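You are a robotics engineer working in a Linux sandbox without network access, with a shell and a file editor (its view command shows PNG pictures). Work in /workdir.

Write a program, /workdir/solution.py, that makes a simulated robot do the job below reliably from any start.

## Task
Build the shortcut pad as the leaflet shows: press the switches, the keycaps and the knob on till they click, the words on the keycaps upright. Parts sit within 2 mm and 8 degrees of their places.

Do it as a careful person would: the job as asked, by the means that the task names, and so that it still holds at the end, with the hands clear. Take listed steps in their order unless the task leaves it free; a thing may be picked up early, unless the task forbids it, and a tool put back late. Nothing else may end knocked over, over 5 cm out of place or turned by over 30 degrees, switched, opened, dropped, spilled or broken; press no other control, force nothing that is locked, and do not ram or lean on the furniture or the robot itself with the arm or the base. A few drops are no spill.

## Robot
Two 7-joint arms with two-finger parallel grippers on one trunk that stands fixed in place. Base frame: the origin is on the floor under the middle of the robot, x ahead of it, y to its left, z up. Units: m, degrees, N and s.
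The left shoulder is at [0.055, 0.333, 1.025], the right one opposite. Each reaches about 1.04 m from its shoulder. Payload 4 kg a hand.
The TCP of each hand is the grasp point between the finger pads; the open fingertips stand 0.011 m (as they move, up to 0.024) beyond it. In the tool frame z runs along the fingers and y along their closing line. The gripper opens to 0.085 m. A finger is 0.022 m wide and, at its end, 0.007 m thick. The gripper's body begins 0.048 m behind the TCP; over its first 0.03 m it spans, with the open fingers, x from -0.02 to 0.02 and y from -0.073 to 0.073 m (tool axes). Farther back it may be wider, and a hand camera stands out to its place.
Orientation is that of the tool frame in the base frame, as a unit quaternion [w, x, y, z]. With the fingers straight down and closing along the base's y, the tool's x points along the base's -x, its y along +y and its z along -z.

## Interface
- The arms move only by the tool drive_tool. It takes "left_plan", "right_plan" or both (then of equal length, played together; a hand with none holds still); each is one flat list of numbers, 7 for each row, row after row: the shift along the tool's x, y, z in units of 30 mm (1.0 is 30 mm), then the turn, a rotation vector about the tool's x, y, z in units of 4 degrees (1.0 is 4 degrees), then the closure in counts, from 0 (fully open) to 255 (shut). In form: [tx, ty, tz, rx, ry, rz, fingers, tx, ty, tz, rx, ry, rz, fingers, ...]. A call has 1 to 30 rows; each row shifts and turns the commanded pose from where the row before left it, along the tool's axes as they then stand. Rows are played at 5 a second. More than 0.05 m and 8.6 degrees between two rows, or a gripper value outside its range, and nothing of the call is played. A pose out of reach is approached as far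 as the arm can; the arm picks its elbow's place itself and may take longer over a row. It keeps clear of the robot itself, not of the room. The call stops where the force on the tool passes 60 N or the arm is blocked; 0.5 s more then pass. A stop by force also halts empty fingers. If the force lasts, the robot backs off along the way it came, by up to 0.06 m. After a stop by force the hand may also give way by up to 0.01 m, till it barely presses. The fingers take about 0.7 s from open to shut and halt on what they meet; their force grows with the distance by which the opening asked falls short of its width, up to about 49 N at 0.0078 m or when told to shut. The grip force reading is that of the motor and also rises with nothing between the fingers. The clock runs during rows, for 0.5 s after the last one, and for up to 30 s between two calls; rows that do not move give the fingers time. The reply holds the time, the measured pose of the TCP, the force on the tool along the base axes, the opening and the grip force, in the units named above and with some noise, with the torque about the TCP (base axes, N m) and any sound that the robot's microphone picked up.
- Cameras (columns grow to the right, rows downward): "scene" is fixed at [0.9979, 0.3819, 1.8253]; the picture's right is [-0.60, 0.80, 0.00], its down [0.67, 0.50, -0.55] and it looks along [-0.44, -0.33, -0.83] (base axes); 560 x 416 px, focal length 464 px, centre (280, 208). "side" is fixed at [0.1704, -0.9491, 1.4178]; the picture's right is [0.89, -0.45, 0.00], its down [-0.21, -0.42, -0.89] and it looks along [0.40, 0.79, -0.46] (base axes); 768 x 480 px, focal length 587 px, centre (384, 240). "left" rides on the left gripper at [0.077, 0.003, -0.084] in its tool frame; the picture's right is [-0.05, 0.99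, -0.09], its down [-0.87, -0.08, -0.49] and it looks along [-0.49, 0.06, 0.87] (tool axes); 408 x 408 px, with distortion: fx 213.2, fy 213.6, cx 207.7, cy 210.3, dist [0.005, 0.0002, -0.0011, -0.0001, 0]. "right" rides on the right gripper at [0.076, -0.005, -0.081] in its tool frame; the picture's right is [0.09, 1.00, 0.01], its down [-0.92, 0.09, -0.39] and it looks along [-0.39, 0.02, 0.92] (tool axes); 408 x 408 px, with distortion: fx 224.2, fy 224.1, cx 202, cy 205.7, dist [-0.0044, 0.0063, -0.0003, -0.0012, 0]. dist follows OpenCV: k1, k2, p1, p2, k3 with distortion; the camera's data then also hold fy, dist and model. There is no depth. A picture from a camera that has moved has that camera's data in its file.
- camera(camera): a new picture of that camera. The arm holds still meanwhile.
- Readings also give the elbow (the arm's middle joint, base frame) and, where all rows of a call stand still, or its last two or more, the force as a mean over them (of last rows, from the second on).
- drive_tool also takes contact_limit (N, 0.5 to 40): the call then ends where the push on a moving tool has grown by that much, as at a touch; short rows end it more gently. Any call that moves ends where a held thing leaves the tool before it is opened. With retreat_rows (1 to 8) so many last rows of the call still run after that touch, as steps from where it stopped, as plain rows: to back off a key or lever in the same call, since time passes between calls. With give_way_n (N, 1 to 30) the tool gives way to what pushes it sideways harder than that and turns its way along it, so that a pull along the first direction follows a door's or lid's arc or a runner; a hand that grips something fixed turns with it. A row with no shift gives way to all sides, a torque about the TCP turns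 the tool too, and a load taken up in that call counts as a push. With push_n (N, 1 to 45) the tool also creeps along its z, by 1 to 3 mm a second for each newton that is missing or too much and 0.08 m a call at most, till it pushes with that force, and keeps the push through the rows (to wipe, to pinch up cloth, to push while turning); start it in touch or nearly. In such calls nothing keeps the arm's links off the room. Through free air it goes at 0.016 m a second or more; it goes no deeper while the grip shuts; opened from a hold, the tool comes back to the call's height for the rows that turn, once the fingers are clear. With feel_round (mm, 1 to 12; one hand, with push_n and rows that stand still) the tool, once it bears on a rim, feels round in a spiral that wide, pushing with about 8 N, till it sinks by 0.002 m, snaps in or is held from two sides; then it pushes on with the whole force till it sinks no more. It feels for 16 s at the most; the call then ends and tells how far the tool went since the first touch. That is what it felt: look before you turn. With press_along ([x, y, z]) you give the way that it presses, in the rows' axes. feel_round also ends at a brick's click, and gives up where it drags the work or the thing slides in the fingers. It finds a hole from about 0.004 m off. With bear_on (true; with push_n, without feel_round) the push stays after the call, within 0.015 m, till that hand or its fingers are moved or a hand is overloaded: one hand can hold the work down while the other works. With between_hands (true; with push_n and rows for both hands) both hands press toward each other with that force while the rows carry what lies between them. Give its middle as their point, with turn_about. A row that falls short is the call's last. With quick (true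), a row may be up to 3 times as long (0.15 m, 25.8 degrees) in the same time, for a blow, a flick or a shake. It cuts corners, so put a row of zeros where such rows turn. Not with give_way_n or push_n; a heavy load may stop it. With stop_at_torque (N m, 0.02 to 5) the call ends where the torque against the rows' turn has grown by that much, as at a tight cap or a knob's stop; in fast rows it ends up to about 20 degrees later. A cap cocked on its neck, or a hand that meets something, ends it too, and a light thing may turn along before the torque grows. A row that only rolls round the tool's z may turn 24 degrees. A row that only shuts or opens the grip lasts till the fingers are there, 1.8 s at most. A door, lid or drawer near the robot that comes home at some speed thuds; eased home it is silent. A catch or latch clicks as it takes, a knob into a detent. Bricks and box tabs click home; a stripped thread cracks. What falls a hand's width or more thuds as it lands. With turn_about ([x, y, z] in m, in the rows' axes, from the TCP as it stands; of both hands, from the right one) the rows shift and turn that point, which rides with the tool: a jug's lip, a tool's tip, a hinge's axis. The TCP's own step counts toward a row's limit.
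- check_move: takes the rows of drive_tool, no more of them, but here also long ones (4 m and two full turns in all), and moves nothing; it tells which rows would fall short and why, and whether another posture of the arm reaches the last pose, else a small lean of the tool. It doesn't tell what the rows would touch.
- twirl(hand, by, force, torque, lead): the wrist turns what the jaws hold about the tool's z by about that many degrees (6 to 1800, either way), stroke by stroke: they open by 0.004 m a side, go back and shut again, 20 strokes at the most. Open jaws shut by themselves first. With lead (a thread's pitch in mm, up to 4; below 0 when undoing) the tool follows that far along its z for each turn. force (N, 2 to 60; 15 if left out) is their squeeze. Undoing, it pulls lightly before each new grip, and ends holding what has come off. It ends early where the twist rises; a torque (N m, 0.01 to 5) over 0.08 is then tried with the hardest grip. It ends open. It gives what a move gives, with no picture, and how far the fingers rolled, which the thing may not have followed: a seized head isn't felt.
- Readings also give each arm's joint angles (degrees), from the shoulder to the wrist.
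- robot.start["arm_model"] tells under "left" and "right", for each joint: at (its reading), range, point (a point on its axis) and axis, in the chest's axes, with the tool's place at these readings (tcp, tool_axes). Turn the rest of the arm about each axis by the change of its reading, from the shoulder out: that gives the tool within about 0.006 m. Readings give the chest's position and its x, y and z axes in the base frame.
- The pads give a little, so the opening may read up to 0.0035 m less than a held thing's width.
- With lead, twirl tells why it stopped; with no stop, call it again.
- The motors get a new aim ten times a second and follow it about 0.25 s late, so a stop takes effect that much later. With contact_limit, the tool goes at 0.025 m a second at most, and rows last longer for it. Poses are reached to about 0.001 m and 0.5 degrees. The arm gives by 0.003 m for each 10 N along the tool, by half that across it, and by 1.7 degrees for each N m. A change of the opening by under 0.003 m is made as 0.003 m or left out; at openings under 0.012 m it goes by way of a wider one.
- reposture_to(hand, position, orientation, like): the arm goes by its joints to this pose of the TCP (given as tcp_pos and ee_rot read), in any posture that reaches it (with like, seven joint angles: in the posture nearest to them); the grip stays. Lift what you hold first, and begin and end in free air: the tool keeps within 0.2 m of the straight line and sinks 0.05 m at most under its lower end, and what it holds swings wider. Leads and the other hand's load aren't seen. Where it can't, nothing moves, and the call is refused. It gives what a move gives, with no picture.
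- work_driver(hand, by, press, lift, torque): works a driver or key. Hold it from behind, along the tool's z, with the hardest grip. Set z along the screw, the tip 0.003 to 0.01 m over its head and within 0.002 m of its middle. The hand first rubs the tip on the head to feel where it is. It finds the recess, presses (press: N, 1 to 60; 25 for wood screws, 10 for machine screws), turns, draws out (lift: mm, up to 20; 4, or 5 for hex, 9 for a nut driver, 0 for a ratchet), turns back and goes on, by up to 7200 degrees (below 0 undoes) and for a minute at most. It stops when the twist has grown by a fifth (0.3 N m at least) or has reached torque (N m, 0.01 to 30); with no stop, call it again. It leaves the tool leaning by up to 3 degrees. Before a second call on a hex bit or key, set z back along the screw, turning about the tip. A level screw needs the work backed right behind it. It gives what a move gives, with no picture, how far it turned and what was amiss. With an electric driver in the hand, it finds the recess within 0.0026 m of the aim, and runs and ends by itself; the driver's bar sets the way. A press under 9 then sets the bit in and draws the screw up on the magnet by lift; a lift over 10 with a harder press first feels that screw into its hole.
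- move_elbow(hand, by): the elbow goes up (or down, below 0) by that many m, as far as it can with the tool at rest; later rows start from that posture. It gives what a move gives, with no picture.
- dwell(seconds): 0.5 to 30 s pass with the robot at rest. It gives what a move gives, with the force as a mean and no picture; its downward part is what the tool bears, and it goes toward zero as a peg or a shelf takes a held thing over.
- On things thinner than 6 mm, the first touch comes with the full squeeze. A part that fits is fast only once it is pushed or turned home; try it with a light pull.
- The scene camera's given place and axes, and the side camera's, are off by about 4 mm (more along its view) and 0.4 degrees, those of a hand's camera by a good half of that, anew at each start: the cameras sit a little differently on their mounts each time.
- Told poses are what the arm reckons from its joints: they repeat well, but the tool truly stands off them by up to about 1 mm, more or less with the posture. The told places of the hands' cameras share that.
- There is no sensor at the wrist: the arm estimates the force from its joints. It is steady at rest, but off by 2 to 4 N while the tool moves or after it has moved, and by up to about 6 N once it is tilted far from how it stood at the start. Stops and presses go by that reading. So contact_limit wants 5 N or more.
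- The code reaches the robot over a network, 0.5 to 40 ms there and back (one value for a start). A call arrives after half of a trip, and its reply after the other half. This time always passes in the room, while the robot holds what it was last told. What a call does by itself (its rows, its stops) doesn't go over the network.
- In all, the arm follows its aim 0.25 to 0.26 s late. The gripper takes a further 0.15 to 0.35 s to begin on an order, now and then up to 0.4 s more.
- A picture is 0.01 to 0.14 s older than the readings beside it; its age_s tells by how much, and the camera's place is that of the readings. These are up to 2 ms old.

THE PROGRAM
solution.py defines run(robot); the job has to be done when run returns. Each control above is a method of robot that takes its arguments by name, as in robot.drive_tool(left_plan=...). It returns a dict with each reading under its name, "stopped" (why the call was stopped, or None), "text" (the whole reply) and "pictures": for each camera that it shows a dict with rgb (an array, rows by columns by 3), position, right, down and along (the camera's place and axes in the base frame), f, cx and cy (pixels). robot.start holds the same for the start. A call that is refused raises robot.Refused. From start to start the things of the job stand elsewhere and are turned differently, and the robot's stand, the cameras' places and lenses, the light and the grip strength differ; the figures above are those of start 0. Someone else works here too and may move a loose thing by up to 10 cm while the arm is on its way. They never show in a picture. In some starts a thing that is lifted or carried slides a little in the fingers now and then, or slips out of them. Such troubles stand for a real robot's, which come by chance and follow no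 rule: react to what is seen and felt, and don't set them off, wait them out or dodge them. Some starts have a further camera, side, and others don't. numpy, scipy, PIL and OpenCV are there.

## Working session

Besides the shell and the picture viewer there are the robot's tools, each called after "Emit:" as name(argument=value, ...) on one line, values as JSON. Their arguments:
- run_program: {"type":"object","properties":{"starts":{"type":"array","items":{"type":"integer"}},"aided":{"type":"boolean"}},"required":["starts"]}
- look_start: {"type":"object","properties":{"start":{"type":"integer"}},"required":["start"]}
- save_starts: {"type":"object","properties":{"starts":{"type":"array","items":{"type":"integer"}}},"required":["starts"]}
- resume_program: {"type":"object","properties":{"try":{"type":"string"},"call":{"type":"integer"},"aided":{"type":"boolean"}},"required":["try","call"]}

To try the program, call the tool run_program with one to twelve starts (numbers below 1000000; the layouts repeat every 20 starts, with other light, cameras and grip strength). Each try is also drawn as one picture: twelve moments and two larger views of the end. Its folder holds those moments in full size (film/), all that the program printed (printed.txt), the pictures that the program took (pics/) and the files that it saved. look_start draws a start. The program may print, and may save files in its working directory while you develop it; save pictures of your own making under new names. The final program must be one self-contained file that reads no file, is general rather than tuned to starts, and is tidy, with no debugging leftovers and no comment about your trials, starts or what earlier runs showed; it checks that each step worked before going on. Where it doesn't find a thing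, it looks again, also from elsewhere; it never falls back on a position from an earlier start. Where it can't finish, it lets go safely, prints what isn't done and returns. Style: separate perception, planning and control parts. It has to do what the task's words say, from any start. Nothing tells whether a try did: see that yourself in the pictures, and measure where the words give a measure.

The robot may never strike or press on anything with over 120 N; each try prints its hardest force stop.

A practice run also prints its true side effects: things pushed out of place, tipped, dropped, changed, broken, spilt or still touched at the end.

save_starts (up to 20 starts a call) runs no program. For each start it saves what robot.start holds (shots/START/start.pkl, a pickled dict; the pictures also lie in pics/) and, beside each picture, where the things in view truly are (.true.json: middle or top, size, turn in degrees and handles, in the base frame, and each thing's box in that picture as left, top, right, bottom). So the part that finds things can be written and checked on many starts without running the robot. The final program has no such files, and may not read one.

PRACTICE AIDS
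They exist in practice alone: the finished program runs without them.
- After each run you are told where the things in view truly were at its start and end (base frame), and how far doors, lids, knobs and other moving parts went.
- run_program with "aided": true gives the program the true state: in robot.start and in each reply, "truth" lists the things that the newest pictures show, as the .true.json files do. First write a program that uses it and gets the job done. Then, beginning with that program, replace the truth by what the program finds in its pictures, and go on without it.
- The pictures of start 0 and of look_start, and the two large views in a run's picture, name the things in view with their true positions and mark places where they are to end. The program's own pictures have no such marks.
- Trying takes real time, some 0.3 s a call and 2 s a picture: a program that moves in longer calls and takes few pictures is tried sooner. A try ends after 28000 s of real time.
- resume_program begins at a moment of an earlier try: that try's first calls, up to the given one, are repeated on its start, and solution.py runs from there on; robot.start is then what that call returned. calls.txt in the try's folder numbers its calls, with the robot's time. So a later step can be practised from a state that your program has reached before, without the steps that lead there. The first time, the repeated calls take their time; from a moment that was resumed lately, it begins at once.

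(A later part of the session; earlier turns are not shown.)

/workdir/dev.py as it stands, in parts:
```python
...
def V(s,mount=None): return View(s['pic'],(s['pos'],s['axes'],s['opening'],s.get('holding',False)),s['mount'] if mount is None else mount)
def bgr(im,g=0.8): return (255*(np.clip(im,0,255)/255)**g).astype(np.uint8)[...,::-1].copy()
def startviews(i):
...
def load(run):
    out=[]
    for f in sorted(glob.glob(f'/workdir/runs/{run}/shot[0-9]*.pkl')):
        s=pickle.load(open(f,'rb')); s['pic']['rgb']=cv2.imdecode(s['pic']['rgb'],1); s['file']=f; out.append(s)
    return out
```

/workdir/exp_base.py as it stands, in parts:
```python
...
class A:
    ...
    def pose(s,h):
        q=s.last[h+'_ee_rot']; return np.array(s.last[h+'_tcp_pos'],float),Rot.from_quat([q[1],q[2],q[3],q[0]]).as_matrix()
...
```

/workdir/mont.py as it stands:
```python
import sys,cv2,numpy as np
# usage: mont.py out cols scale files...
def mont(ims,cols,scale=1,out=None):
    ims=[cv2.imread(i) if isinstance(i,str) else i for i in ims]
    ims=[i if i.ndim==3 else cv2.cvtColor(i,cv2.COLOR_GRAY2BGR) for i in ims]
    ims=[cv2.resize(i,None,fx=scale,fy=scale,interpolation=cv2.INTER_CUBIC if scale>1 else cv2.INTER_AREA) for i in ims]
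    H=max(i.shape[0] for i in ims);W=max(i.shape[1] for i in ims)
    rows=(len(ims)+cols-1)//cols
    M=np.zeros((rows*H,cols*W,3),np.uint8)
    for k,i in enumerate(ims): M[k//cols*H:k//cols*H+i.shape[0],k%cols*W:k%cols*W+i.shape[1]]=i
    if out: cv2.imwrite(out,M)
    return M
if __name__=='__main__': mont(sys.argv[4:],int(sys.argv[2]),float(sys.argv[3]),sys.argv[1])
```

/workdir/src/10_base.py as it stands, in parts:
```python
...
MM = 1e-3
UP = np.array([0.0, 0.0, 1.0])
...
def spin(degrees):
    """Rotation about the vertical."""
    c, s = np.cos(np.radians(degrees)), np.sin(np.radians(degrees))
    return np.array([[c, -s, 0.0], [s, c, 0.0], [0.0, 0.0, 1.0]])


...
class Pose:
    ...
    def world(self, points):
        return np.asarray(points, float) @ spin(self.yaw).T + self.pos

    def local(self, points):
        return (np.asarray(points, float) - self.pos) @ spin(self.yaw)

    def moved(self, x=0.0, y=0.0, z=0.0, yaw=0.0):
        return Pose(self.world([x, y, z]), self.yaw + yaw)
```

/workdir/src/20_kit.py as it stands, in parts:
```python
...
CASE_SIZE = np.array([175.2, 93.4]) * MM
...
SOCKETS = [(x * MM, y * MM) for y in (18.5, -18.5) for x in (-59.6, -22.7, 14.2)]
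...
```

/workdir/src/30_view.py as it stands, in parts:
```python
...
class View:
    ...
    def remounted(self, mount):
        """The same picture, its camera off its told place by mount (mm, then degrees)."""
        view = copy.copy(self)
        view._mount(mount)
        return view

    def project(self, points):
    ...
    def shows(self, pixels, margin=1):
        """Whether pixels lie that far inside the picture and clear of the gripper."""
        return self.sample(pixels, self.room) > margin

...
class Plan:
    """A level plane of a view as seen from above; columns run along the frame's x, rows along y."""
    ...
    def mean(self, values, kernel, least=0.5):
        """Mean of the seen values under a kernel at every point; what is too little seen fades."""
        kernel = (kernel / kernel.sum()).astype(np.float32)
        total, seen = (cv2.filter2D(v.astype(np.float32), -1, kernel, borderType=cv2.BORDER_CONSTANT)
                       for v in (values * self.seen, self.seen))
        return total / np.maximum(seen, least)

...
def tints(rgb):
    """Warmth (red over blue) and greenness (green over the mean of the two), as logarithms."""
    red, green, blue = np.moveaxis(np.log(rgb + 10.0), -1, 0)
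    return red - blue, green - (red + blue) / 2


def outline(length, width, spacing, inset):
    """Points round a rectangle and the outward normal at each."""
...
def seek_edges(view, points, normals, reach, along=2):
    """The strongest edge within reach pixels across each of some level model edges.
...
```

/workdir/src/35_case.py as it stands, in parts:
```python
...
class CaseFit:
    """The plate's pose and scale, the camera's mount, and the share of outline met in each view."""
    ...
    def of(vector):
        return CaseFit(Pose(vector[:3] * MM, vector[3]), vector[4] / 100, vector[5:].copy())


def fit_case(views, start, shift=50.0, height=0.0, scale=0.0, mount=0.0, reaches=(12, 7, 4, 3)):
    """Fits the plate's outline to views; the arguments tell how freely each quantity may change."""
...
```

Emit:
run_program(starts=[0,1,2,3,4,6,7,9], aided=true)

```text
start 0: the program ran to its end; ended at 252 s after 141 calls; force stops 0; side effects: none; picture: runs/015_start0/film.png
truly, at the start (base frame, m): shortcut pad case middle [0.582, 0.119, 0.875], turned -79.0 degrees; key switch middle [0.66, -0.029, 0.872], turned -116.0 degrees; key switch middle [0.65, -0.086, 0.872], turned -177.0 degrees; key switch middle [0.677, -0.125, 0.872], turned -42.0 degrees; key switch middle [0.612, -0.074, 0.872], turned -35.0 degrees; key switch middle [0.586, -0.099, 0.872], turned -81.0 degrees; key switch middle [0.622, -0.155, 0.872], turned -106.0 degrees; blue keycap middle [0.566, 0.458, 0.869], turned -102.0 degrees; green keycap middle [0.631, 0.371, 0.869], turned 143.0 degrees; yellow keycap middle [0.567, 0.397, 0.869], turned -88.0 degrees; white keycap middle [0.582, 0.361, 0.869], turned -41.0 degrees; red keycap middle [0.621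, 0.423, 0.869], turned 100.0 degrees; purple keycap middle [0.538, 0.426, 0.869], turned 147.0 degrees; volume knob middle [0.613, 0.329, 0.872], turned 114.0 degrees; keycap tray middle [0.599, 0.391, 0.874], turned -64.0 degrees; switch tray middle [0.638, -0.086, 0.875], turned -75.0 degrees
truly, at the end (base frame, m): shortcut pad case middle [0.582, 0.119, 0.875], turned -79.0 degrees; key switch middle [0.66, -0.029, 0.872], turned -116.0 degrees; key switch middle [0.65, -0.086, 0.872], turned -177.0 degrees; key switch middle [0.677, -0.125, 0.872], turned -42.0 degrees; key switch middle [0.612, -0.074, 0.872], turned -35.0 degrees; key switch middle [0.586, -0.099, 0.872], turned -81.0 degrees; key switch middle [0.622, -0.155, 0.872], turned -106.0 degrees; blue keycap middle [0.566, 0.458, 0.869], turned -102.0 degrees; green keycap middle [0.631, 0.371, 0.869], turned 143.0 degrees; yellow keycap middle [0.567, 0.397, 0.869], turned -88.0 degrees; white keycap middle [0.582, 0.361, 0.869], turned -41.0 degrees; red keycap middle [0.621, 0.423, 0.869], turned 100.0 degrees; purple keycap middle [0.538, 0.426, 0.869], turned 147.0 degrees; volume knob middle [0.613, 0.329, 0.872], turned 114.0 degrees; shortcut pad leaflet middle [0.679, -0.429, 1.001], turned -83.0 degrees; keycap tray middle [0.599, 0.391, 0.874], turned -64.0 degrees

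start 1: the program ran to its end; ended at 282 s after 179 calls; force stops 0; side effects: none; picture: runs/015_start1/film.png
truly, at the start (base frame, m): shortcut pad case middle [0.647, 0.02, 0.866], turned -67.0 degrees; key switch middle [0.711, -0.162, 0.863], turned -173.0 degrees; key switch middle [0.727, -0.195, 0.863], turned 7.0 degrees; key switch middle [0.723, -0.261, 0.863], turned 14.0 degrees; key switch middle [0.654, -0.171, 0.863], turned -173.0 degrees; key switch middle [0.67, -0.224, 0.863], turned -23.0 degrees; key switch middle [0.664, -0.262, 0.863], turned -25.0 degrees; blue keycap middle [0.539, 0.235, 0.859], turned 117.0 degrees; green keycap middle [0.509, 0.332, 0.859], turned -119.0 degrees; yellow keycap middle [0.558, 0.29, 0.859], turned 82.0 degrees; white keycap middle [0.582, 0.32, 0.859], turned -133.0 degrees; red keycap middle [0.579, 0.246, 0.859], turned 155.0 degrees; purple keycap middle [0.524, 0.268, 0.859], turned -26.0 degrees; volume knob middle [0.57, 0.196, 0.862], turned 63.0 degrees; keycap tray middle [0.559, 0.247, 0.864], turned -72.0 degrees
truly, at the end (base frame, m): shortcut pad case middle [0.647, 0.02, 0.866], turned -67.0 degrees; key switch middle [0.711, -0.162, 0.863], turned -173.0 degrees; key switch middle [0.727, -0.195, 0.863], turned 7.0 degrees; key switch middle [0.723, -0.261, 0.863], turned 14.0 degrees; key switch middle [0.654, -0.171, 0.863], turned -173.0 degrees; key switch middle [0.67, -0.224, 0.863], turned -23.0 degrees; key switch middle [0.664, -0.262, 0.863], turned -25.0 degrees; blue keycap middle [0.539, 0.235, 0.859], turned 117.0 degrees; green keycap middle [0.509, 0.332, 0.859], turned -119.0 degrees; yellow keycap middle [0.558, 0.29, 0.859], turned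 82.0 degrees; white keycap middle [0.582, 0.32, 0.859], turned -133.0 degrees; red keycap middle [0.579, 0.246, 0.859], turned 155.0 degrees; purple keycap middle [0.524, 0.268, 0.859], turned -26.0 degrees; volume knob middle [0.57, 0.196, 0.862], turned 63.0 degrees

start 2: the program ran to its end; ended at 244 s after 158 calls; force stops 0; side effects: none; picture: runs/015_start2/film.png
truly, at the start (base frame, m): shortcut pad case middle [0.627, 0.136, 0.869], turned -76.0 degrees; key switch middle [0.705, -0.019, 0.865], turned -82.0 degrees; key switch middle [0.712, -0.07, 0.865], turned -82.0 degrees; key switch middle [0.72, -0.122, 0.865], turned -82.0 degrees; key switch middle [0.658, -0.026, 0.865], turned -82.0 degrees; key switch middle [0.665, -0.077, 0.865], turned -82.0 degrees; key switch middle [0.672, -0.129, 0.865], turned -82.0 degrees; blue keycap middle [0.566, 0.397, 0.862], turned -76.0 degrees; green keycap middle [0.602, 0.457, 0.862], turned -76.0 degrees; yellow keycap middle [0.579, 0.35, 0.862], turned -76.0 degrees; white keycap middle [0.626, 0.362, 0.862], turned -76.0 degrees; red keycap middle [0.614, 0.409, 0.862], turned -76.0 degrees; purple keycap middle [0.554, 0.445, 0.862], turned -76.0 degrees; volume knob middle [0.618, 0.304, 0.865], turned -76.0 degrees; switch tray middle [0.691, -0.074, 0.868], turned -82.0 degrees; keycap tray middle [0.6, 0.375, 0.868], turned -76.0 degrees
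truly, at the end (base frame, m): shortcut pad case middle [0.627, 0.136, 0.869], turned -76.0 degrees; key switch middle [0.705, -0.019, 0.865], turned -82.0 degrees; key switch middle [0.712, -0.07, 0.865], turned -82.0 degrees; key switch middle [0.72, -0.122, 0.865], turned -82.0 degrees; key switch middle [0.658, -0.026, 0.865], turned -82.0 degrees; key switch middle [0.665, -0.077, 0.865], turned -82.0 degrees; key switch middle [0.672, -0.129, 0.865], turned -82.0 degrees; blue keycap middle [0.566, 0.397, 0.862], turned -76.0 degrees; green keycap middle [0.602, 0.457, 0.862], turned -76.0 degrees; yellow keycap middle [0.579, 0.35, 0.862], turned -76.0 degrees; white keycap middle [0.626, 0.362, 0.862], turned -76.0 degrees; red keycap middle [0.614, 0.409, 0.862], turned -76.0 degrees; purple keycap middle [0.554, 0.445, 0.862], turned -76.0 degrees; volume knob middle [0.59, 0.292, 0.865], turned -74.0 degrees; keycap tray middle [0.6, 0.375, 0.868], turned -76.0 degrees

start 3: the program ran to its end; ended at 234 s after 134 calls; force stops 0; side effects: none; picture: runs/015_start3/film.png
truly, at the start (base frame, m): shortcut pad case middle [0.63, -0.137, 0.875], turned -92.0 degrees; key switch middle [0.648, -0.351, 0.872], turned -150.0 degrees; key switch middle [0.639, -0.387, 0.872], turned 34.0 degrees; key switch middle [0.589, -0.43, 0.872], turned -5.0 degrees; key switch middle [0.613, -0.321, 0.872], turned 80.0 degrees; key switch middle [0.589, -0.366, 0.872], turned 48.0 degrees; key switch middle [0.543, -0.398, 0.872], turned -145.0 degrees; blue keycap middle [0.726, 0.174, 0.869], turned -29.0 degrees; green keycap middle [0.661, 0.127, 0.869], turned 46.0 degrees; yellow keycap middle [0.674, 0.082, 0.869], turned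 32.0 degrees; white keycap middle [0.714, 0.122, 0.869], turned -67.0 degrees; red keycap middle [0.671, 0.183, 0.869], turned 5.0 degrees; purple keycap middle [0.724, 0.089, 0.869], turned 107.0 degrees; volume knob middle [0.671, 0.015, 0.872], turned -144.0 degrees; keycap tray middle [0.694, 0.085, 0.875], turned -97.0 degrees; switch tray middle [0.612, -0.369, 0.875], turned -123.0 degrees
truly, at the end (base frame, m): shortcut pad case middle [0.63, -0.137, 0.875], turned -92.0 degrees; key switch middle [0.648, -0.351, 0.872], turned -150.0 degrees; key switch middle [0.639, -0.387, 0.872], turned 34.0 degrees; key switch middle [0.589, -0.43, 0.872], turned -5.0 degrees; key switch middle [0.613, -0.321, 0.872], turned 80.0 degrees; key switch middle [0.589, -0.366, 0.872], turned 48.0 degrees; key switch middle [0.543, -0.398, 0.872], turned -145.0 degrees; blue keycap middle [0.726, 0.174, 0.869], turned -29.0 degrees; green keycap middle [0.661, 0.127, 0.869], turned 46.0 degrees; yellow keycap middle [0.689, 0.045, 0.869], turned 33.0 degrees; white keycap middle [0.714, 0.122, 0.869], turned -67.0 degrees; red keycap middle [0.671, 0.183, 0.869], turned 5.0 degrees; purple keycap middle [0.724, 0.089, 0.869], turned 107.0 degrees; volume knob middle [0.671, 0.015, 0.872], turned -144.0 degrees; switch tray middle [0.612, -0.369, 0.875], turned -123.0 degrees; shortcut pad leaflet middle [0.552, -0.712, 0.983], turned -98.0 degrees

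start 4: the program ran to its end; ended at 258 s after 145 calls; force stops 0; side effects: none; picture: runs/015_start4/film.png
truly, at the start (base frame, m): shortcut pad case middle [0.513, -0.049, 0.877], turned -108.0 degrees; key switch middle [0.571, -0.21, 0.874], turned -135.0 degrees; key switch middle [0.547, -0.245, 0.874], turned 34.0 degrees; key switch middle [0.569, -0.328, 0.874], turned -114.0 degrees; key switch middle [0.503, -0.225, 0.874], turned 45.0 degrees; key switch middle [0.523, -0.279, 0.874], turned 159.0 degrees; key switch middle [0.508, -0.31, 0.874], turned -94.0 degrees; blue keycap middle [0.631, 0.253, 0.87], turned -56.0 degrees; green keycap middle [0.635, 0.133, 0.87], turned -158.0 degrees; yellow keycap middle [0.576, 0.205, 0.87], turned 150.0 degrees; white keycap middle [0.548, 0.167, 0.87], turned 53.0 degrees; red keycap middle [0.612, 0.195, 0.87], turned -85.0 degrees; purple keycap middle [0.574, 0.249, 0.87], turned 88.0 degrees; volume knob middle [0.562, 0.084, 0.873], turned 116.0 degrees; switch tray middle [0.543, -0.262, 0.877], turned -86.0 degrees; rechargeable battery middle [0.659, -0.353, 0.885], turned -100.0 degrees
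truly, at the end (base frame, m): shortcut pad case middle [0.513, -0.049, 0.877], turned -108.0 degrees; key switch middle [0.571, -0.21, 0.874], turned -135.0 degrees; key switch middle [0.547, -0.245, 0.874], turned 34.0 degrees; key switch middle [0.569, -0.328, 0.874], turned -114.0 degrees; key switch middle [0.503, -0.225, 0.874], turned 45.0 degrees; key switch middle [0.523, -0.279, 0.874], turned 159.0 degrees; key switch middle [0.508, -0.31, 0.874], turned -94.0 degrees; blue keycap middle [0.631, 0.253, 0.87], turned -56.0 degrees; green keycap middle [0.635, 0.133, 0.87], turned -158.0 degrees; yellow keycap middle [0.576, 0.205, 0.87], turned 150.0 degrees; white keycap middle [0.548, 0.167, 0.87], turned 53.0 degrees; red keycap middle [0.612, 0.195, 0.87], turned -85.0 degrees; purple keycap middle [0.574, 0.249, 0.87], turned 88.0 degrees; volume knob middle [0.562, 0.084, 0.873], turned 116.0 degrees; shortcut pad leaflet middle [0.455, -0.591, 0.993], turned -98.0 degrees; switch tray middle [0.543, -0.262, 0.877], turned -86.0 degrees

start 6: the program ran to its end; ended at 262 s after 160 calls; force stops 0; side effects: none; picture: runs/015_start6/film.png
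truly, at the start (base frame, m): shortcut pad case middle [0.6, -0.121, 0.873], turned -96.0 degrees; key switch middle [0.635, -0.28, 0.87], turned 169.0 degrees; key switch middle [0.608, -0.322, 0.87], turned -100.0 degrees; key switch middle [0.581, -0.4, 0.87], turned -28.0 degrees; key switch middle [0.567, -0.261, 0.87], turned -144.0 degrees; key switch middle [0.557, -0.304, 0.87], turned -171.0 degrees; key switch middle [0.529, -0.35, 0.87], turned 166.0 degrees; blue keycap middle [0.592, 0.107, 0.867], turned 46.0 degrees; green keycap middle [0.673, 0.12, 0.867], turned -52.0 degrees; yellow keycap middle [0.605, 0.179, 0.867], turned 85.0 degrees; white keycap middle [0.654, 0.073, 0.867], turned -161.0 degrees; red keycap middle [0.673, 0.186, 0.867], turned -116.0 degrees; purple keycap middle [0.624, 0.137, 0.867], turned -105.0 degrees; volume knob middle [0.609, 0.04, 0.87], turned 69.0 degrees; keycap tray middle [0.636, 0.106, 0.873], turned -97.0 degrees
truly, at the end (base frame, m): shortcut pad case middle [0.6, -0.121, 0.873], turned -96.0 degrees; key switch middle [0.635, -0.28, 0.87], turned 169.0 degrees; key switch middle [0.608, -0.322, 0.87], turned -100.0 degrees; key switch middle [0.581, -0.4, 0.87], turned -28.0 degrees; key switch middle [0.567, -0.261, 0.87], turned -144.0 degrees; key switch middle [0.557, -0.304, 0.87], turned -171.0 degrees; key switch middle [0.529, -0.35, 0.87], turned 166.0 degrees; blue keycap middle [0.592, 0.107, 0.867], turned 46.0 degrees; green keycap middle [0.673, 0.12, 0.867], turned -52.0 degrees; yellow keycap middle [0.605, 0.179, 0.867], turned 85.0 degrees; white keycap middle [0.654, 0.073, 0.867], turned -161.0 degrees; red keycap middle [0.673, 0.186, 0.867], turned -116.0 degrees; purple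 keycap middle [0.624, 0.137, 0.867], turned -105.0 degrees; volume knob middle [0.609, 0.04, 0.87], turned 69.0 degrees; shortcut pad leaflet middle [0.482, -0.664, 0.99], turned -102.0 degrees; switch tray middle [0.574, -0.337, 0.871], turned -119.0 degrees

start 7: the program ran to its end; ended at 252 s after 162 calls; force stops 0; side effects: none; picture: runs/015_start7/film.png
truly, at the start (base frame, m): shortcut pad case middle [0.566, 0.09, 0.882], turned -60.0 degrees; key switch middle [0.612, -0.079, 0.879], turned 117.0 degrees; key switch middle [0.62, -0.122, 0.879], turned -86.0 degrees; key switch middle [0.62, -0.163, 0.879], turned -27.0 degrees; key switch middle [0.566, -0.074, 0.879], turned -145.0 degrees; key switch middle [0.573, -0.105, 0.879], turned 99.0 degrees; key switch middle [0.563, -0.156, 0.879], turned -12.0 degrees; blue keycap middle [0.475, 0.407, 0.876], turned 40.0 degrees; green keycap middle [0.461, 0.319, 0.876], turned 138.0 degrees; yellow keycap middle [0.471, 0.361, 0.876], turned 159.0 degrees; white keycap middle [0.495, 0.333, 0.876], turned 124.0 degrees; red keycap middle [0.4, 0.392, 0.876], turned -62.0 degrees; purple keycap middle [0.418, 0.332, 0.876], turned -17.0 degrees; volume knob middle [0.503, 0.286, 0.879], turned -117.0 degrees; switch tray middle [0.597, -0.117, 0.882], turned -74.0 degrees; rechargeable battery middle [0.736, -0.104, 0.891], turned -27.0 degrees
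truly, at the end (base frame, m): shortcut pad case middle [0.566, 0.09, 0.882], turned -60.0 degrees; key switch middle [0.612, -0.079, 0.879], turned 117.0 degrees; key switch middle [0.62, -0.122, 0.879], turned -86.0 degrees; key switch middle [0.62, -0.163, 0.879], turned -27.0 degrees; key switch middle [0.566, -0.074, 0.879], turned -145.0 degrees; key switch middle [0.573, -0.105, 0.879], turned 99.0 degrees; key switch middle [0.563, -0.156, 0.879], turned -12.0 degrees; blue keycap middle [0.475, 0.407, 0.876], turned 40.0 degrees; green keycap middle [0.461, 0.319, 0.876], turned 138.0 degrees; yellow keycap middle [0.471, 0.361, 0.876], turned 159.0 degrees; white keycap middle [0.495, 0.333, 0.876], turned 124.0 degrees; red keycap middle [0.4, 0.392, 0.876], turned -62.0 degrees; purple keycap middle [0.418, 0.332, 0.876], turned -17.0 degrees; volume knob middle [0.503, 0.286, 0.879], turned -117.0 degrees; keycap tray middle [0.471, 0.335, 0.882], turned -60.0 degrees; shortcut pad leaflet middle [0.685, -0.431, 1.002], turned -73.0 degrees

start 9: the program ran to its end; ended at 254 s after 162 calls; force stops 0; side effects: none; picture: runs/015_start9/film.png
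truly, at the start (base frame, m): shortcut pad case middle [0.502, -0.108, 0.866], turned -81.0 degrees; key switch middle [0.563, -0.243, 0.863], turned 77.0 degrees; key switch middle [0.542, -0.31, 0.863], turned 28.0 degrees; key switch middle [0.536, -0.37, 0.863], turned 173.0 degrees; key switch middle [0.498, -0.249, 0.863], turned 90.0 degrees; key switch middle [0.506, -0.307, 0.863], turned 91.0 degrees; key switch middle [0.497, -0.344, 0.863], turned 29.0 degrees; blue keycap middle [0.56, 0.23, 0.86], turned -158.0 degrees; green keycap middle [0.509, 0.159, 0.86], turned 6.0 degrees; yellow keycap middle [0.568, 0.113, 0.86], turned -33.0 degrees; white keycap middle [0.505, 0.118, 0.86], turned 171.0 degrees; red keycap middle [0.509, 0.206, 0.86], turned 109.0 degrees; purple keycap middle [0.55, 0.188, 0.86], turned 16.0 degrees; volume knob middle [0.567, 0.052, 0.863], turned 28.0 degrees; switch tray middle [0.531, -0.306, 0.865], turned -86.0 degrees; rechargeable battery middle [0.638, -0.332, 0.875], turned -41.0 degrees
truly, at the end (base frame, m): shortcut pad case middle [0.502, -0.108, 0.866], turned -81.0 degrees; key switch middle [0.563, -0.243, 0.863], turned 77.0 degrees; key switch middle [0.542, -0.31, 0.863], turned 28.0 degrees; key switch middle [0.536, -0.37, 0.863], turned 173.0 degrees; key switch middle [0.498, -0.249, 0.863], turned 90.0 degrees; key switch middle [0.506, -0.307, 0.863], turned 91.0 degrees; key switch middle [0.497, -0.344, 0.863], turned 29.0 degrees; blue keycap middle [0.56, 0.23, 0.86], turned -158.0 degrees; green keycap middle [0.509, 0.159, 0.86], turned 6.0 degrees; yellow keycap middle [0.568, 0.113, 0.86], turned -33.0 degrees; white keycap middle [0.505, 0.118, 0.86], turned 171.0 degrees; red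 keycap middle [0.509, 0.206, 0.86], turned 109.0 degrees; purple keycap middle [0.55, 0.188, 0.86], turned 16.0 degrees; volume knob middle [0.567, 0.052, 0.863], turned 28.0 degrees; shortcut pad leaflet middle [0.499, -0.647, 0.99], turned -97.0 degrees; switch tray middle [0.531, -0.306, 0.865], turned -86.0 degrees
```

```bash
cd /workdir
for s in 0 1 2 3 4 6 7 9; do echo "-- $s"; grep -v '^$' runs/015_start$s/printed.txt | grep -v 'Pose(' | grep -v '\] \[0\.[78][0-9]*\]' | cut -c1-200; done
```

```text
-- 0
  fit_case #6 [582.58, 119.27, 878.7, -79.26, 100.36, -2.59, -2.28, -0.7, -0.0, 0.17, 0.03] [0.83 0.91 0.9  0.85 0.9  0.8 ]
left level 0.0
  fit_case #29 [582.14, 118.94, 878.9, -79.21, 100.36, 0.88, 3.12, -4.68, 0.13, 0.15, 0.14] [0.75 0.93 1.   1.   0.75 0.67]
right level 0.00019999999999997797
-- 1
  fit_case #1 [647.13, 30.17, 872.3, -67.47, 100.0, 0.0, 0.0, 0.0, 0.0, 0.0, 0.0] [0.]
  fit_case #8 [645.98, 20.11, 869.0, -67.08, 99.87, -1.32, -1.08, -2.44, -0.12, 0.17, -0.05] [0.85 0.97 0.97 0.88 0.95 0.75]
left level 0.0
  fit_case #26 [645.99, 20.4, 869.0, -66.93, 99.87, 0.0, 0.0, 0.0, 0.0, 0.0, 0.0] [0.67]
  fit_case #28 [645.99, 20.71, 869.0, -66.74, 99.87, 0.0, 0.0, 0.0, 0.0, 0.0, 0.0] [0.62]
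  fit_case #30 [645.82, 20.52, 869.0, -66.88, 99.87, 0.0, 0.0, 0.0, 0.0, 0.0, 0.0] [0.65]
  fit_case #32 [645.87, 20.5, 869.0, -66.7, 99.87, 0.0, 0.0, 0.0, 0.0, 0.0, 0.0] [0.6]
  fit_case #34 [645.74, 20.79, 869.0, -66.92, 99.87, 0.0, 0.0, 0.0, 0.0, 0.0, 0.0] [0.67]
  TROUBLE #35 the case is not to be seen
  fit_case #36 [639.14, 37.77, 869.0, -66.59, 99.87, 0.0, 0.0, 0.0, 0.0, 0.0, 0.0] [0.41]
  fit_case #38 [646.12, 20.8, 869.0, -66.35, 99.87, 0.0, 0.0, 0.0, 0.0, 0.0, 0.0] [0.59]
  fit_case #40 [646.02, 20.39, 869.0, -66.96, 99.87, 0.0, 0.0, 0.0, 0.0, 0.0, 0.0] [0.68]
  fit_case #47 [646.44, 20.42, 868.9, -67.13, 99.87, 2.04, 0.83, -0.55, -0.57, 0.01, 0.0] [0.93 0.96 0.77 0.76 0.91 0.93]
right level -9.999999999998899e-05
-- 2
  fit_case #0 [629.35, 129.71, 883.46, -74.88, 100.0, 0.0, 0.0, 0.0, 0.0, 0.0, 0.0] [0.56]
  fit_case #0 [490.7, 137.54, 877.6, -98.43, 100.0, 0.0, 0.0, 0.0, 0.0, 0.0, 0.0] [0.]
  fit_case #0 [599.0, 322.77, 870.97, -75.97, 100.0, 0.0, 0.0, 0.0, 0.0, 0.0, 0.0] [0.]
  fit_case #1 [631.63, 129.78, 884.88, -76.27, 100.0, 0.0, 0.0, 0.0, 0.0, 0.0, 0.0] [0.63]
  fit_case #7 [626.81, 135.45, 872.0, -75.76, 99.96, -0.1, -2.75, 3.23, -0.11, 0.12, -0.37] [0.98 0.83 1.   0.9  0.91 0.97]
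left level 0.0
  fit_case #25 [626.22, 140.56, 872.0, -75.66, 99.96, 0.0, 0.0, 0.0, 0.0, 0.0, 0.0] [0.64]
  fit_case #27 [626.45, 140.45, 872.0, -75.68, 99.96, 0.0, 0.0, 0.0, 0.0, 0.0, 0.0] [0.66]
  fit_case #28 [628.31, 139.51, 872.0, -75.73, 99.96, 0.0, 0.0, 0.0, 0.0, 0.0, 0.0] [0.61]
  fit_case #29 [626.19, 140.43, 872.0, -75.64, 99.96, 0.0, 0.0, 0.0, 0.0, 0.0, 0.0] [0.67]
  fit_case #31 [626.1, 140.31, 872.0, -75.67, 99.96, 0.0, 0.0, 0.0, 0.0, 0.0, 0.0] [0.66]
  fit_case #33 [626.21, 140.41, 872.0, -75.63, 99.96, 0.0, 0.0, 0.0, 0.0, 0.0, 0.0] [0.67]
  fit_case #34 [627.5, 138.11, 872.0, -75.83, 99.96, 0.0, 0.0, 0.0, 0.0, 0.0, 0.0] [0.65]
  TROUBLE #34 the case is not to be seen
  fit_case #35 [626.17, 140.22, 872.0, -75.67, 99.96, 0.0, 0.0, 0.0, 0.0, 0.0, 0.0] [0.66]
  fit_case #37 [626.34, 140.35, 872.0, -75.64, 99.96, 0.0, 0.0, 0.0, 0.0, 0.0, 0.0] [0.69]
  fit_case #38 [628.18, 139.58, 872.0, -75.8, 99.96, 0.0, 0.0, 0.0, 0.0, 0.0, 0.0] [0.62]
  fit_case #39 [626.03, 140.22, 872.0, -75.67, 99.96, 0.0, 0.0, 0.0, 0.0, 0.0, 0.0] [0.68]
  fit_case #41 [626.26, 140.22, 872.0, -75.63, 99.96, 0.0, 0.0, 0.0, 0.0, 0.0, 0.0] [0.65]
  fit_case #43 [626.4, 140.43, 872.0, -75.64, 99.96, 0.0, 0.0, 0.0, 0.0, 0.0, 0.0] [0.67]
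  TROUBLE #44 the case is not to be seen
right level 0.0
-- 3
     !! joints [34.0, -7.5, 37.9, 83.6, 4.7, 102.0, -175.4] [0.0222, -0.364, 1.4431]
  fit_case #6 [629.45, -136.92, 878.3, -91.38, 100.02, -0.12, 1.73, -4.23, 0.09, -0.07, -0.01] [0.88 0.92 0.98 0.77 0.91 0.9 ]
right level 0.0
  fit_case #19 [630.03, -136.29, 878.3, -91.55, 100.02, -1.04, -1.86, 0.45, -0.02, -0.21, 0.18] [0.93 1.   1.   0.78 0.93 0.98]
left level 0.0
-- 4
  fit_case #6 [514.09, -49.58, 880.3, -108.3, 99.96, -0.07, 1.84, -0.95, -0.19, 0.22, -0.12] [0.96 0.83 0.95 0.85 0.86 0.97]
right level 0.0
  fit_case #19 [512.96, -49.37, 879.8, -108.21, 99.96, -2.11, 0.13, 0.94, -0.2, -0.05, 0.22] [0.91 0.81 0.89 0.7  0.82 0.86]
left level -0.000500000000000056
-- 6
  fit_case #6 [600.05, -120.28, 879.8, -96.15, 100.07, -0.22, 0.53, 1.14, -0.25, 0.09, 0.25] [0.83 0.97 0.95 0.72 0.87 0.77]
right level 0.0
  fit_case #14 [604.33, -120.07, 879.8, -94.53, 100.07, 0.0, 0.0, 0.0, 0.0, 0.0, 0.0] [0.37]
  fit_case #15 [603.63, -120.91, 879.8, -95.34, 100.07, 0.0, 0.0, 0.0, 0.0, 0.0, 0.0] [0.53]
  fit_case #15 [436.06, -107.56, 879.8, -72.32, 100.07, 0.0, 0.0, 0.0, 0.0, 0.0, 0.0] [0.]
  fit_case #16 [605.28, -120.48, 879.8, -96.13, 100.07, 0.0, 0.0, 0.0, 0.0, 0.0, 0.0] [0.65]
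  fit_case #18 [605.46, -120.61, 879.8, -96.08, 100.07, 0.0, 0.0, 0.0, 0.0, 0.0, 0.0] [0.46]
  fit_case #22 [605.56, -120.28, 879.8, -96.11, 100.07, 0.0, 0.0, 0.0, 0.0, 0.0, 0.0] [0.48]
  fit_case #23 [603.49, -123.48, 879.8, -96.14, 100.07, 0.0, 0.0, 0.0, 0.0, 0.0, 0.0] [0.59]
  fit_case #23 [436.36, -121.06, 879.8, -102.45, 100.07, 0.0, 0.0, 0.0, 0.0, 0.0, 0.0] [0.]
  TROUBLE #23 the case is not to be seen
  fit_case #24 [605.19, -120.48, 879.8, -96.13, 100.07, 0.0, 0.0, 0.0, 0.0, 0.0, 0.0] [0.47]
  fit_case #25 [603.85, -120.5, 879.8, -95.41, 100.07, 0.0, 0.0, 0.0, 0.0, 0.0, 0.0] [0.48]
  fit_case #25 [438.13, -107.85, 879.8, -86.75, 100.07, 0.0, 0.0, 0.0, 0.0, 0.0, 0.0] [0.]
  fit_case #25 [622.42, 68.02, 879.8, -96.52, 100.07, 0.0, 0.0, 0.0, 0.0, 0.0, 0.0] [0.]
  fit_case #26 [605.36, -120.33, 879.8, -96.05, 100.07, 0.0, 0.0, 0.0, 0.0, 0.0, 0.0] [0.47]
  fit_case #28 [604.44, -119.97, 879.8, -94.65, 100.07, 0.0, 0.0, 0.0, 0.0, 0.0, 0.0] [0.38]
  fit_case #30 [603.47, -125.29, 879.8, -94.88, 100.07, 0.0, 0.0, 0.0, 0.0, 0.0, 0.0] [0.48]
  fit_case #32 [604.35, -120.25, 879.8, -94.74, 100.07, 0.0, 0.0, 0.0, 0.0, 0.0, 0.0] [0.37]
  fit_case #33 [603.63, -123.47, 879.8, -96.04, 100.07, 0.0, 0.0, 0.0, 0.0, 0.0, 0.0] [0.59]
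  fit_case #33 [443.56, -124.07, 879.8, -96.72, 100.07, 0.0, 0.0, 0.0, 0.0, 0.0, 0.0] [0.27]
  TROUBLE #33 the case is not to be seen
left level 0.0
-- 7
  fit_case #0 [568.72, 85.87, 895.43, -60.11, 100.0, 0.0, 0.0, 0.0, 0.0, 0.0, 0.0] [0.61]
  fit_case #6 [565.36, 89.77, 886.2, -60.29, 100.06, 0.35, -2.24, 1.79, 0.05, -0.01, -0.09] [0.88 0.75 0.9  0.86 0.96 0.79]
left level 0.0
  fit_case #24 [565.85, 93.1, 886.2, -60.61, 100.06, 0.0, 0.0, 0.0, 0.0, 0.0, 0.0] [0.67]
  fit_case #25 [566.19, 94.47, 886.2, -60.0, 100.06, 0.0, 0.0, 0.0, 0.0, 0.0, 0.0] [0.58]
  fit_case #25 [492.15, 269.78, 886.2, -59.83, 100.06, 0.0, 0.0, 0.0, 0.0, 0.0, 0.0] [0.]
  fit_case #26 [566.09, 93.13, 886.2, -60.64, 100.06, 0.0, 0.0, 0.0, 0.0, 0.0, 0.0] [0.65]
  fit_case #28 [566.01, 93.26, 886.2, -60.52, 100.06, 0.0, 0.0, 0.0, 0.0, 0.0, 0.0] [0.59]
  fit_case #30 [565.61, 93.2, 886.2, -60.54, 100.06, 0.0, 0.0, 0.0, 0.0, 0.0, 0.0] [0.58]
  fit_case #31 [565.4, 96.34, 886.2, -59.98, 100.06, 0.0, 0.0, 0.0, 0.0, 0.0, 0.0] [0.55]
  fit_case #31 [474.86, 299.23, 886.2, -59.78, 100.06, 0.0, 0.0, 0.0, 0.0, 0.0, 0.0] [0.]
  fit_case #31 [526.66, 291.51, 886.2, -149.73, 100.06, 0.0, 0.0, 0.0, 0.0, 0.0, 0.0] [0.]
  fit_case #32 [566.01, 93.02, 886.2, -60.59, 100.06, 0.0, 0.0, 0.0, 0.0, 0.0, 0.0] [0.66]
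  fit_case #33 [566.52, 93.49, 886.2, -60.55, 100.06, 0.0, 0.0, 0.0, 0.0, 0.0, 0.0] [0.62]
  TROUBLE #33 the case is not to be seen
  fit_case #34 [565.41, 92.85, 886.2, -60.12, 100.06, 0.0, 0.0, 0.0, 0.0, 0.0, 0.0] [0.48]
  fit_case #35 [566.45, 94.43, 886.2, -60.02, 100.06, 0.0, 0.0, 0.0, 0.0, 0.0, 0.0] [0.58]
  fit_case #35 [491.51, 271.38, 886.2, -59.81, 100.06, 0.0, 0.0, 0.0, 0.0, 0.0, 0.0] [0.]
  fit_case #36 [565.19, 92.9, 886.2, -59.66, 100.06, 0.0, 0.0, 0.0, 0.0, 0.0, 0.0] [0.51]
  fit_case #38 [566.0, 93.19, 886.2, -60.48, 100.06, 0.0, 0.0, 0.0, 0.0, 0.0, 0.0] [0.62]
  fit_case #40 [565.42, 92.72, 886.2, -60.12, 100.06, 0.0, 0.0, 0.0, 0.0, 0.0, 0.0] [0.52]
  fit_case #41 [565.67, 96.14, 886.2, -60.04, 100.06, 0.0, 0.0, 0.0, 0.0, 0.0, 0.0] [0.57]
  fit_case #41 [475.65, 298.33, 886.2, -59.81, 100.06, 0.0, 0.0, 0.0, 0.0, 0.0, 0.0] [0.]
  fit_case #41 [526.88, 291.65, 886.2, -149.8, 100.06, 0.0, 0.0, 0.0, 0.0, 0.0, 0.0] [0.]
  fit_case #42 [565.31, 92.94, 886.2, -60.01, 100.06, 0.0, 0.0, 0.0, 0.0, 0.0, 0.0] [0.49]
  fit_case #43 [567.78, 94.49, 886.2, -60.41, 100.06, 0.0, 0.0, 0.0, 0.0, 0.0, 0.0] [0.53]
  TROUBLE #43 the case is not to be seen
right level 0.0
-- 9
  fit_case #0 [505.65, -109.41, 879.14, -79.13, 100.0, 0.0, 0.0, 0.0, 0.0, 0.0, 0.0] [0.61]
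  fit_case #6 [500.99, -107.64, 870.3, -80.41, 100.03, -3.19, 1.77, 1.27, 0.01, -0.06, -0.03] [0.88 0.99 0.87 0.85 0.96 0.81]
right level 0.0
  fit_case #14 [503.29, -110.58, 870.3, -80.85, 100.03, 0.0, 0.0, 0.0, 0.0, 0.0, 0.0] [0.42]
  fit_case #15 [502.78, -110.66, 870.3, -80.74, 100.03, 0.0, 0.0, 0.0, 0.0, 0.0, 0.0] [0.64]
  fit_case #16 [504.29, -110.72, 870.3, -81.5, 100.03, 0.0, 0.0, 0.0, 0.0, 0.0, 0.0] [0.56]
  fit_case #18 [504.16, -110.41, 870.3, -81.55, 100.03, 0.0, 0.0, 0.0, 0.0, 0.0, 0.0] [0.55]
  fit_case #20 [503.41, -110.48, 870.3, -80.92, 100.03, 0.0, 0.0, 0.0, 0.0, 0.0, 0.0] [0.41]
  fit_case #22 [503.39, -110.48, 870.3, -80.83, 100.03, 0.0, 0.0, 0.0, 0.0, 0.0, 0.0] [0.43]
  TROUBLE #23 the case is not to be seen
  fit_case #24 [503.65, -110.65, 870.3, -81.01, 100.03, 0.0, 0.0, 0.0, 0.0, 0.0, 0.0] [0.41]
  fit_case #26 [503.19, -110.5, 870.3, -80.84, 100.03, 0.0, 0.0, 0.0, 0.0, 0.0, 0.0] [0.42]
  fit_case #27 [503.47, -109.84, 870.3, -81.05, 100.03, 0.0, 0.0, 0.0, 0.0, 0.0, 0.0] [0.69]
  fit_case #28 [504.16, -110.51, 870.3, -81.47, 100.03, 0.0, 0.0, 0.0, 0.0, 0.0, 0.0] [0.56]
  fit_case #30 [503.79, -110.23, 870.3, -81.46, 100.03, 0.0, 0.0, 0.0, 0.0, 0.0, 0.0] [0.51]
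  fit_case #32 [503.41, -110.55, 870.3, -80.93, 100.03, 0.0, 0.0, 0.0, 0.0, 0.0, 0.0] [0.42]
  fit_case #33 [502.76, -110.26, 870.3, -80.93, 100.03, 0.0, 0.0, 0.0, 0.0, 0.0, 0.0] [0.68]
  TROUBLE #33 the case is not to be seen
left level 0.0
```

```bash
cd /workdir && python3 - <<'E'
from dev import *
print([ [t['size'] for t in startviews(i)[1] if t['name']=='shortcut pad case'][0][:2] for i in range(20)])
ims=[]
for r,k,vec in (('015_start0',1,[582.58, 119.27, 878.7, -79.26, 100.36, -2.59, -2.28, -0.7, -0.0, 0.17, 0.03]),('015_start0',29,[582.14, 118.94, 878.9, -79.21, 100.36, 0.88, 3.12, -4.68, 0.13, 0.15, 0.14]),('015_start6',6,[600.05, -120.28, 879.8, -96.15, 100.07, -0.22, 0.53, 1.14, -0.25, 0.09, 0.25]),('015_start7',2,[565.36, 89.77, 886.2, -60.29, 100.06, 0.35, -2.24, 1.79, 0.05, -0.01, -0.09])):
    s=load(r)[k]; f=CaseFit.of(np.array(vec)); v=V(s,f.mount); st=0.25*MM
    p=Plan(v,f.pose,(0.2,0.12),st); im=bgr(p.rgb)
    P,N=outline(*CASE_SIZE,4*MM,3*MM); W=f.pose.world(P*f.scale); n=N@spin(f.pose.yaw).T
    q,a,sg=seek_edges(v,W,n,3); d=((q-v.project(W))*a).sum(1)/((v.project(W+n*MM)-v.project(W))*a).sum(1)
    for x,nn,dd in zip(P*f.scale,N,d):
        c=lambda x:(int(round(x[0]/st+im.shape[1]//2)),int(round(x[1]/st+im.shape[0]//2)))
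        cv2.circle(im,c(x),1,(0,255,0),-1); cv2.circle(im,c(x+nn*dd*MM+np.cross(nn,UP)*MM),1,(0,0,255),-1)
    ims.append(im[::-1].copy())
mont(ims,2,1,'pics/m.png')
E
```

```text
[[0.176, 0.094], [0.176, 0.094], [0.176, 0.094], [0.176, 0.094], [0.176, 0.094], [0.176, 0.094], [0.176, 0.094], [0.176, 0.094], [0.176, 0.094], [0.176, 0.094], [0.176, 0.094], [0.176, 0.094], [0.176, 0.094], [0.176, 0.094], [0.176, 0.094], [0.176, 0.094], [0.176, 0.094], [0.176, 0.094], [0.176, 0.094], [0.176, 0.094]]
```

View /workdir/pics/m.png

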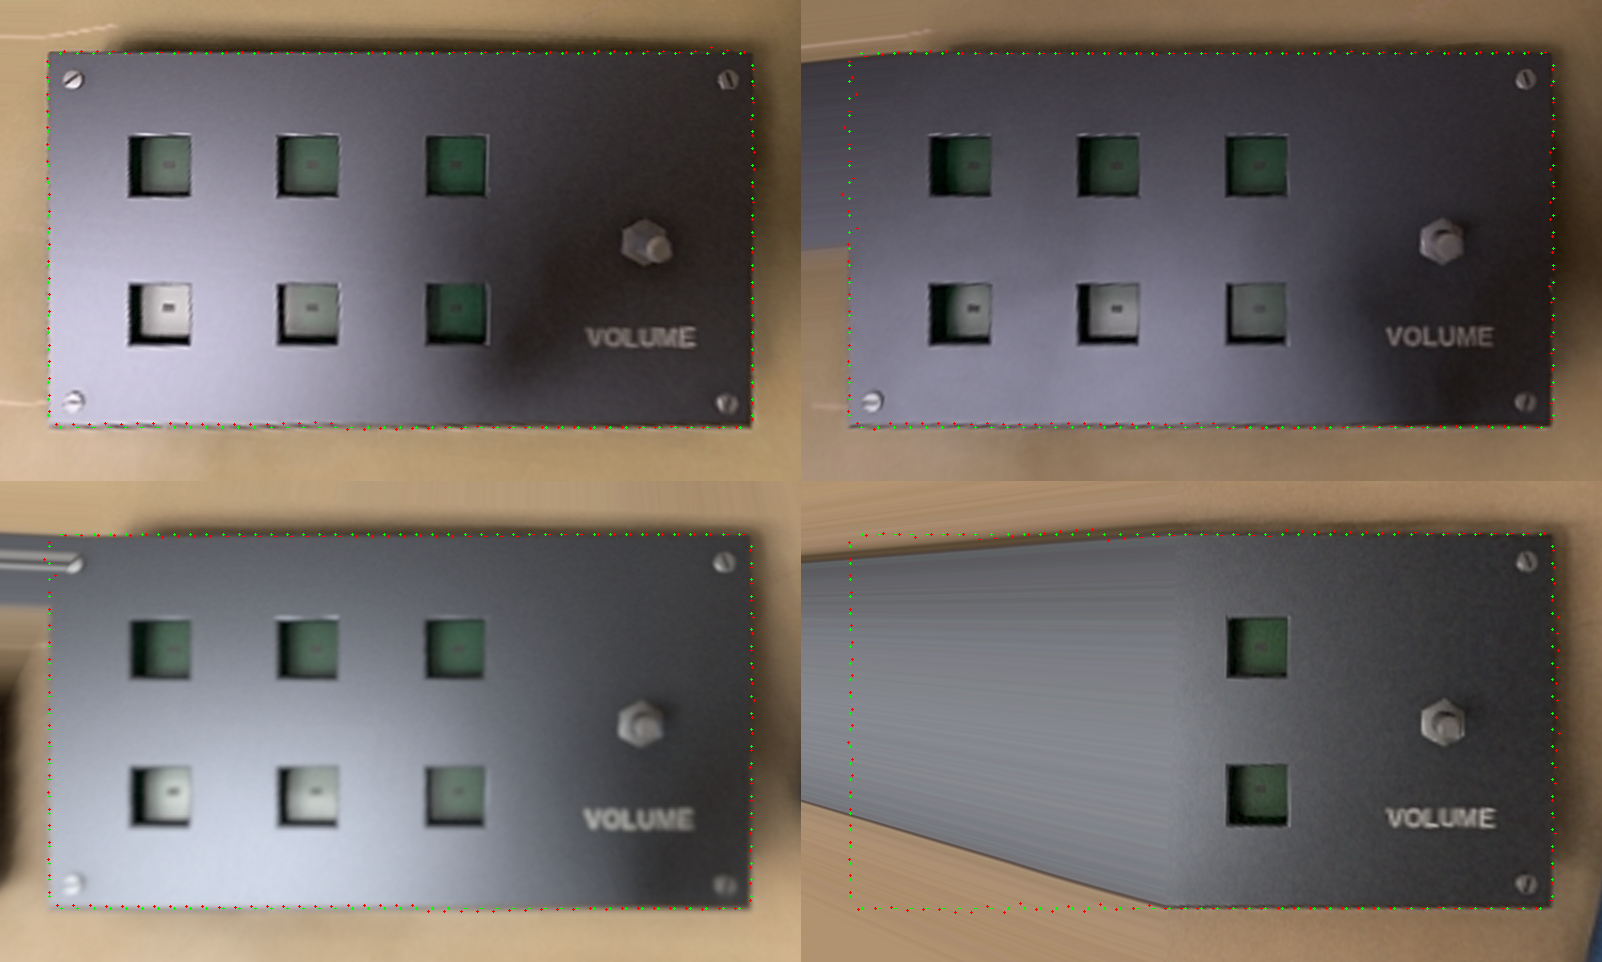

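```bash
cd /workdir && cat > t_case.py <<'E'
from dev import *
import dev,re
RUNS=['014_start5','014_start12']+['015_start%d'%i for i in (0,1,2,3,4,6,7,9)]
D=[]
for r in RUNS:
    for l in open(f'runs/{r}/printed.txt'):
        m=re.match(r'  fit_case #(\d+) (\[.*?\]) \[(.*)\]',l)
        if m and len(m[3].split())>1:
            k=int(m[1]); D.append((r,load(r)[k-5:k+1],np.array(eval(m[2])))); break
def prep(v,mode,pose):
    v=copy.copy(v)
    if mode=='rgb': return v
    p=Plan(v,pose,CASE_SIZE*0.95,3*MM); c=np.median(p.rgb[p.seen],0)
    if mode=='lin': v.rgb=(v.rgb[...,0]-v.rgb[...,2]*c[0]/c[2]+100)[...,None].repeat(3,2)
    if mode=='lin2': v.rgb=(v.rgb[...,0]*.7+v.rgb[...,1]*.3*c[0]/c[1]-v.rgb[...,2]*c[0]/c[2]+100)[...,None].repeat(3,2)
    if mode=='log': v.rgb=(tints(v.rgb)[0]*100+100)[...,None].repeat(3,2)
    return v
ref=None
for mode in ('rgb','lin','log'):
    E=[];SC=[];SU=[];E1=[]
    for r,S,vec in D:
        f0=CaseFit.of(vec); vs=[V(s,f0.mount) for s in S]; ps=[prep(v,mode,f0.pose) for v in vs]
        f=fit_case(ps,f0,scale=3,mount=10,reaches=(3,3)); SC.append(f.scale*100); SU.append(f.support.min())
        for j,(v,pv) in enumerate(zip(vs,ps)):
            g=fit_case([pv],f,reaches=(3,3)); E1.append(f.pose.local(g.pose.pos)[:2]/MM)
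            p=Plan(v.remounted(f.mount),g.pose.moved(.06,-.024),(.036,.014),.1*MM)
            if not p.seen.all(): continue
            im=p.rgb.mean(2); im=im-cv2.GaussianBlur(im,(0,0),20)
            if ref is None: ref=im[20:-20,20:-20]
            m=cv2.matchTemplate(im,ref,cv2.TM_CCOEFF_NORMED); y,x=np.unravel_index(m.argmax(),m.shape)
            if m.max()>.6: E.append([(x-20)*.1,(y-20)*.1,j])
    E=np.array(E); print(mode,'scale',np.round(SC,2),'minsupport',np.round(SU,2),'\n  view scatter',np.std(E1,0).round(2),'label all',E[:,:2].mean(0).round(2),E[:,:2].std(0).round(2),'std view',E[E[:,2]==0,:2].mean(0).round(2),E[E[:,2]==0,:2].std(0).round(2))
E
python3 t_case.py
```

```text
rgb scale [100.03 100.15 100.56  99.8   99.91 100.07  99.94 100.09 100.08 100.04] minsupport [0.82 0.81 0.8  0.75 0.76 0.77 0.83 0.72 0.75 0.81] 
  view scatter [0.16 0.12] label all [-0.21  0.15] [0.23 0.19] std view [-0.19  0.01] [0.14 0.14]
lin scale [100.25 100.14 100.59 100.15 100.18 100.37 100.37 100.27 100.16 100.25] minsupport [1.   0.95 1.   1.   1.   1.   0.96 1.   0.98 0.97] 
  view scatter [0.1  0.07] label all [-0.15  0.02] [0.22 0.21] std view [-0.1  -0.15] [0.13 0.13]
log scale [100.3   99.92 100.35 100.81 100.38 100.08 100.22 100.09 100.51 100.2 ] minsupport [0.72 0.85 0.81 0.81 0.77 0.   0.78 0.66 0.82 0.84] 
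  view scatter [0.33 0.12] label all [ 0.34 -0.51] [0.67 0.36] std view [ 0.62 -0.83] [0.44 0.22]
```

```bash
cd /workdir && cat > t_case2.py <<'E'
exec(open('t_case.py').read().split('ref=None')[0])
st=.2*MM; ims=[]; sides=[]
for r,S,vec in D:
    f0=CaseFit.of(vec); vs=[V(s,f0.mount) for s in S]; ps=[prep(v,'lin',f0.pose) for v in vs]
    f0.scale=1.0025; f=fit_case(ps,f0,mount=10,reaches=(3,3))
    for v,pv in zip(vs,ps):
        g=fit_case([pv],f,reaches=(3,3)); p=Plan(v.remounted(f.mount),g.pose,(.19,.11),st)
        im=np.log(p.rgb+10); im[~p.seen]=np.nan; ims.append((im-np.nanmedian(im,(0,1))).astype(np.float16))
        if v is vs[0]:
            v=pv.remounted(f.mount); P,N=outline(*CASE_SIZE,4*MM,3*MM); W=g.pose.world(P*f.scale); n=N@spin(g.pose.yaw).T
            q,a,sg=seek_edges(v,W,n,3); d=((q-v.project(W))*a).sum(1)/((v.project(W+n*MM)-v.project(W))*a).sum(1); ok=v.shows(q,6)
            sides.append([np.median(d[ok&(N@e>.5)]) for e in ([1,0,0],[-1,0,0],[0,1,0],[0,-1,0])])
print('side offsets',np.nanmean(sides,0).round(2))
M=np.nanmedian(np.array(ims,np.float32)[...,1],0); X=p.x[0]/MM; Y=p.y[:,0]/MM
G=np.nanmedian(np.array([i[...,1]-i[...,2] for i in ims],np.float32),0)
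def edge(prof,ax,c):
    g=abs(gaussian_filter1d(prof,1.5,order=1)); w=abs(ax-c)<2; g=np.maximum(g*w-0.6*(g*w).max(),0); return (g*ax).sum()/g.sum()
for sx,sy in np.array(SOCKETS)/MM:
    px=M[abs(Y-sy)<5].mean(0); py=M[:,abs(X-sx)<5].mean(1)
    a,b,c,d=edge(px,X,sx-7.8),edge(px,X,sx+7.8),edge(py,Y,sy-7.8),edge(py,Y,sy+7.8)
    print(np.round([(a+b)/2,(c+d)/2,b-a,d-c],2))
for sx,sy,r in((61,0,7),(81.5,40.3,4),(-81.5,40.3,4),(81.5,-40.3,4),(-81.5,-40.3,4)):
    R=np.hypot(p.x/MM-sx,p.y/MM-sy); gy,gx=np.gradient(cv2.GaussianBlur(M,(0,0),2)); w=np.hypot(gx,gy)*(R<r); w=(M-np.median(M[(R>r)&(R<r+1)])>0.12)*(R<r)
    print(np.round([(w*p.x).sum()/w.sum()/MM,(w*p.y).sum()/w.sum()/MM],2))
E
python3 t_case2.py 2>&1 | grep -v Warn
```

```text
side offsets [0.07 0.05 0.01 0.02]
[-59.67  18.31  15.09  14.82]
[-22.95  18.3   14.97  14.91]
[13.96 18.32 14.74 14.95]
[-59.83 -18.3   14.89  14.68]
[-23.   -18.44  14.88  14.86]
[ 13.97 -18.42  14.71  14.75]
[60.84 -0.85]
[81.59 39.86]
[-81.87  40.3 ]
[ 81.63 -40.74]
[-81.79 -40.78]
```

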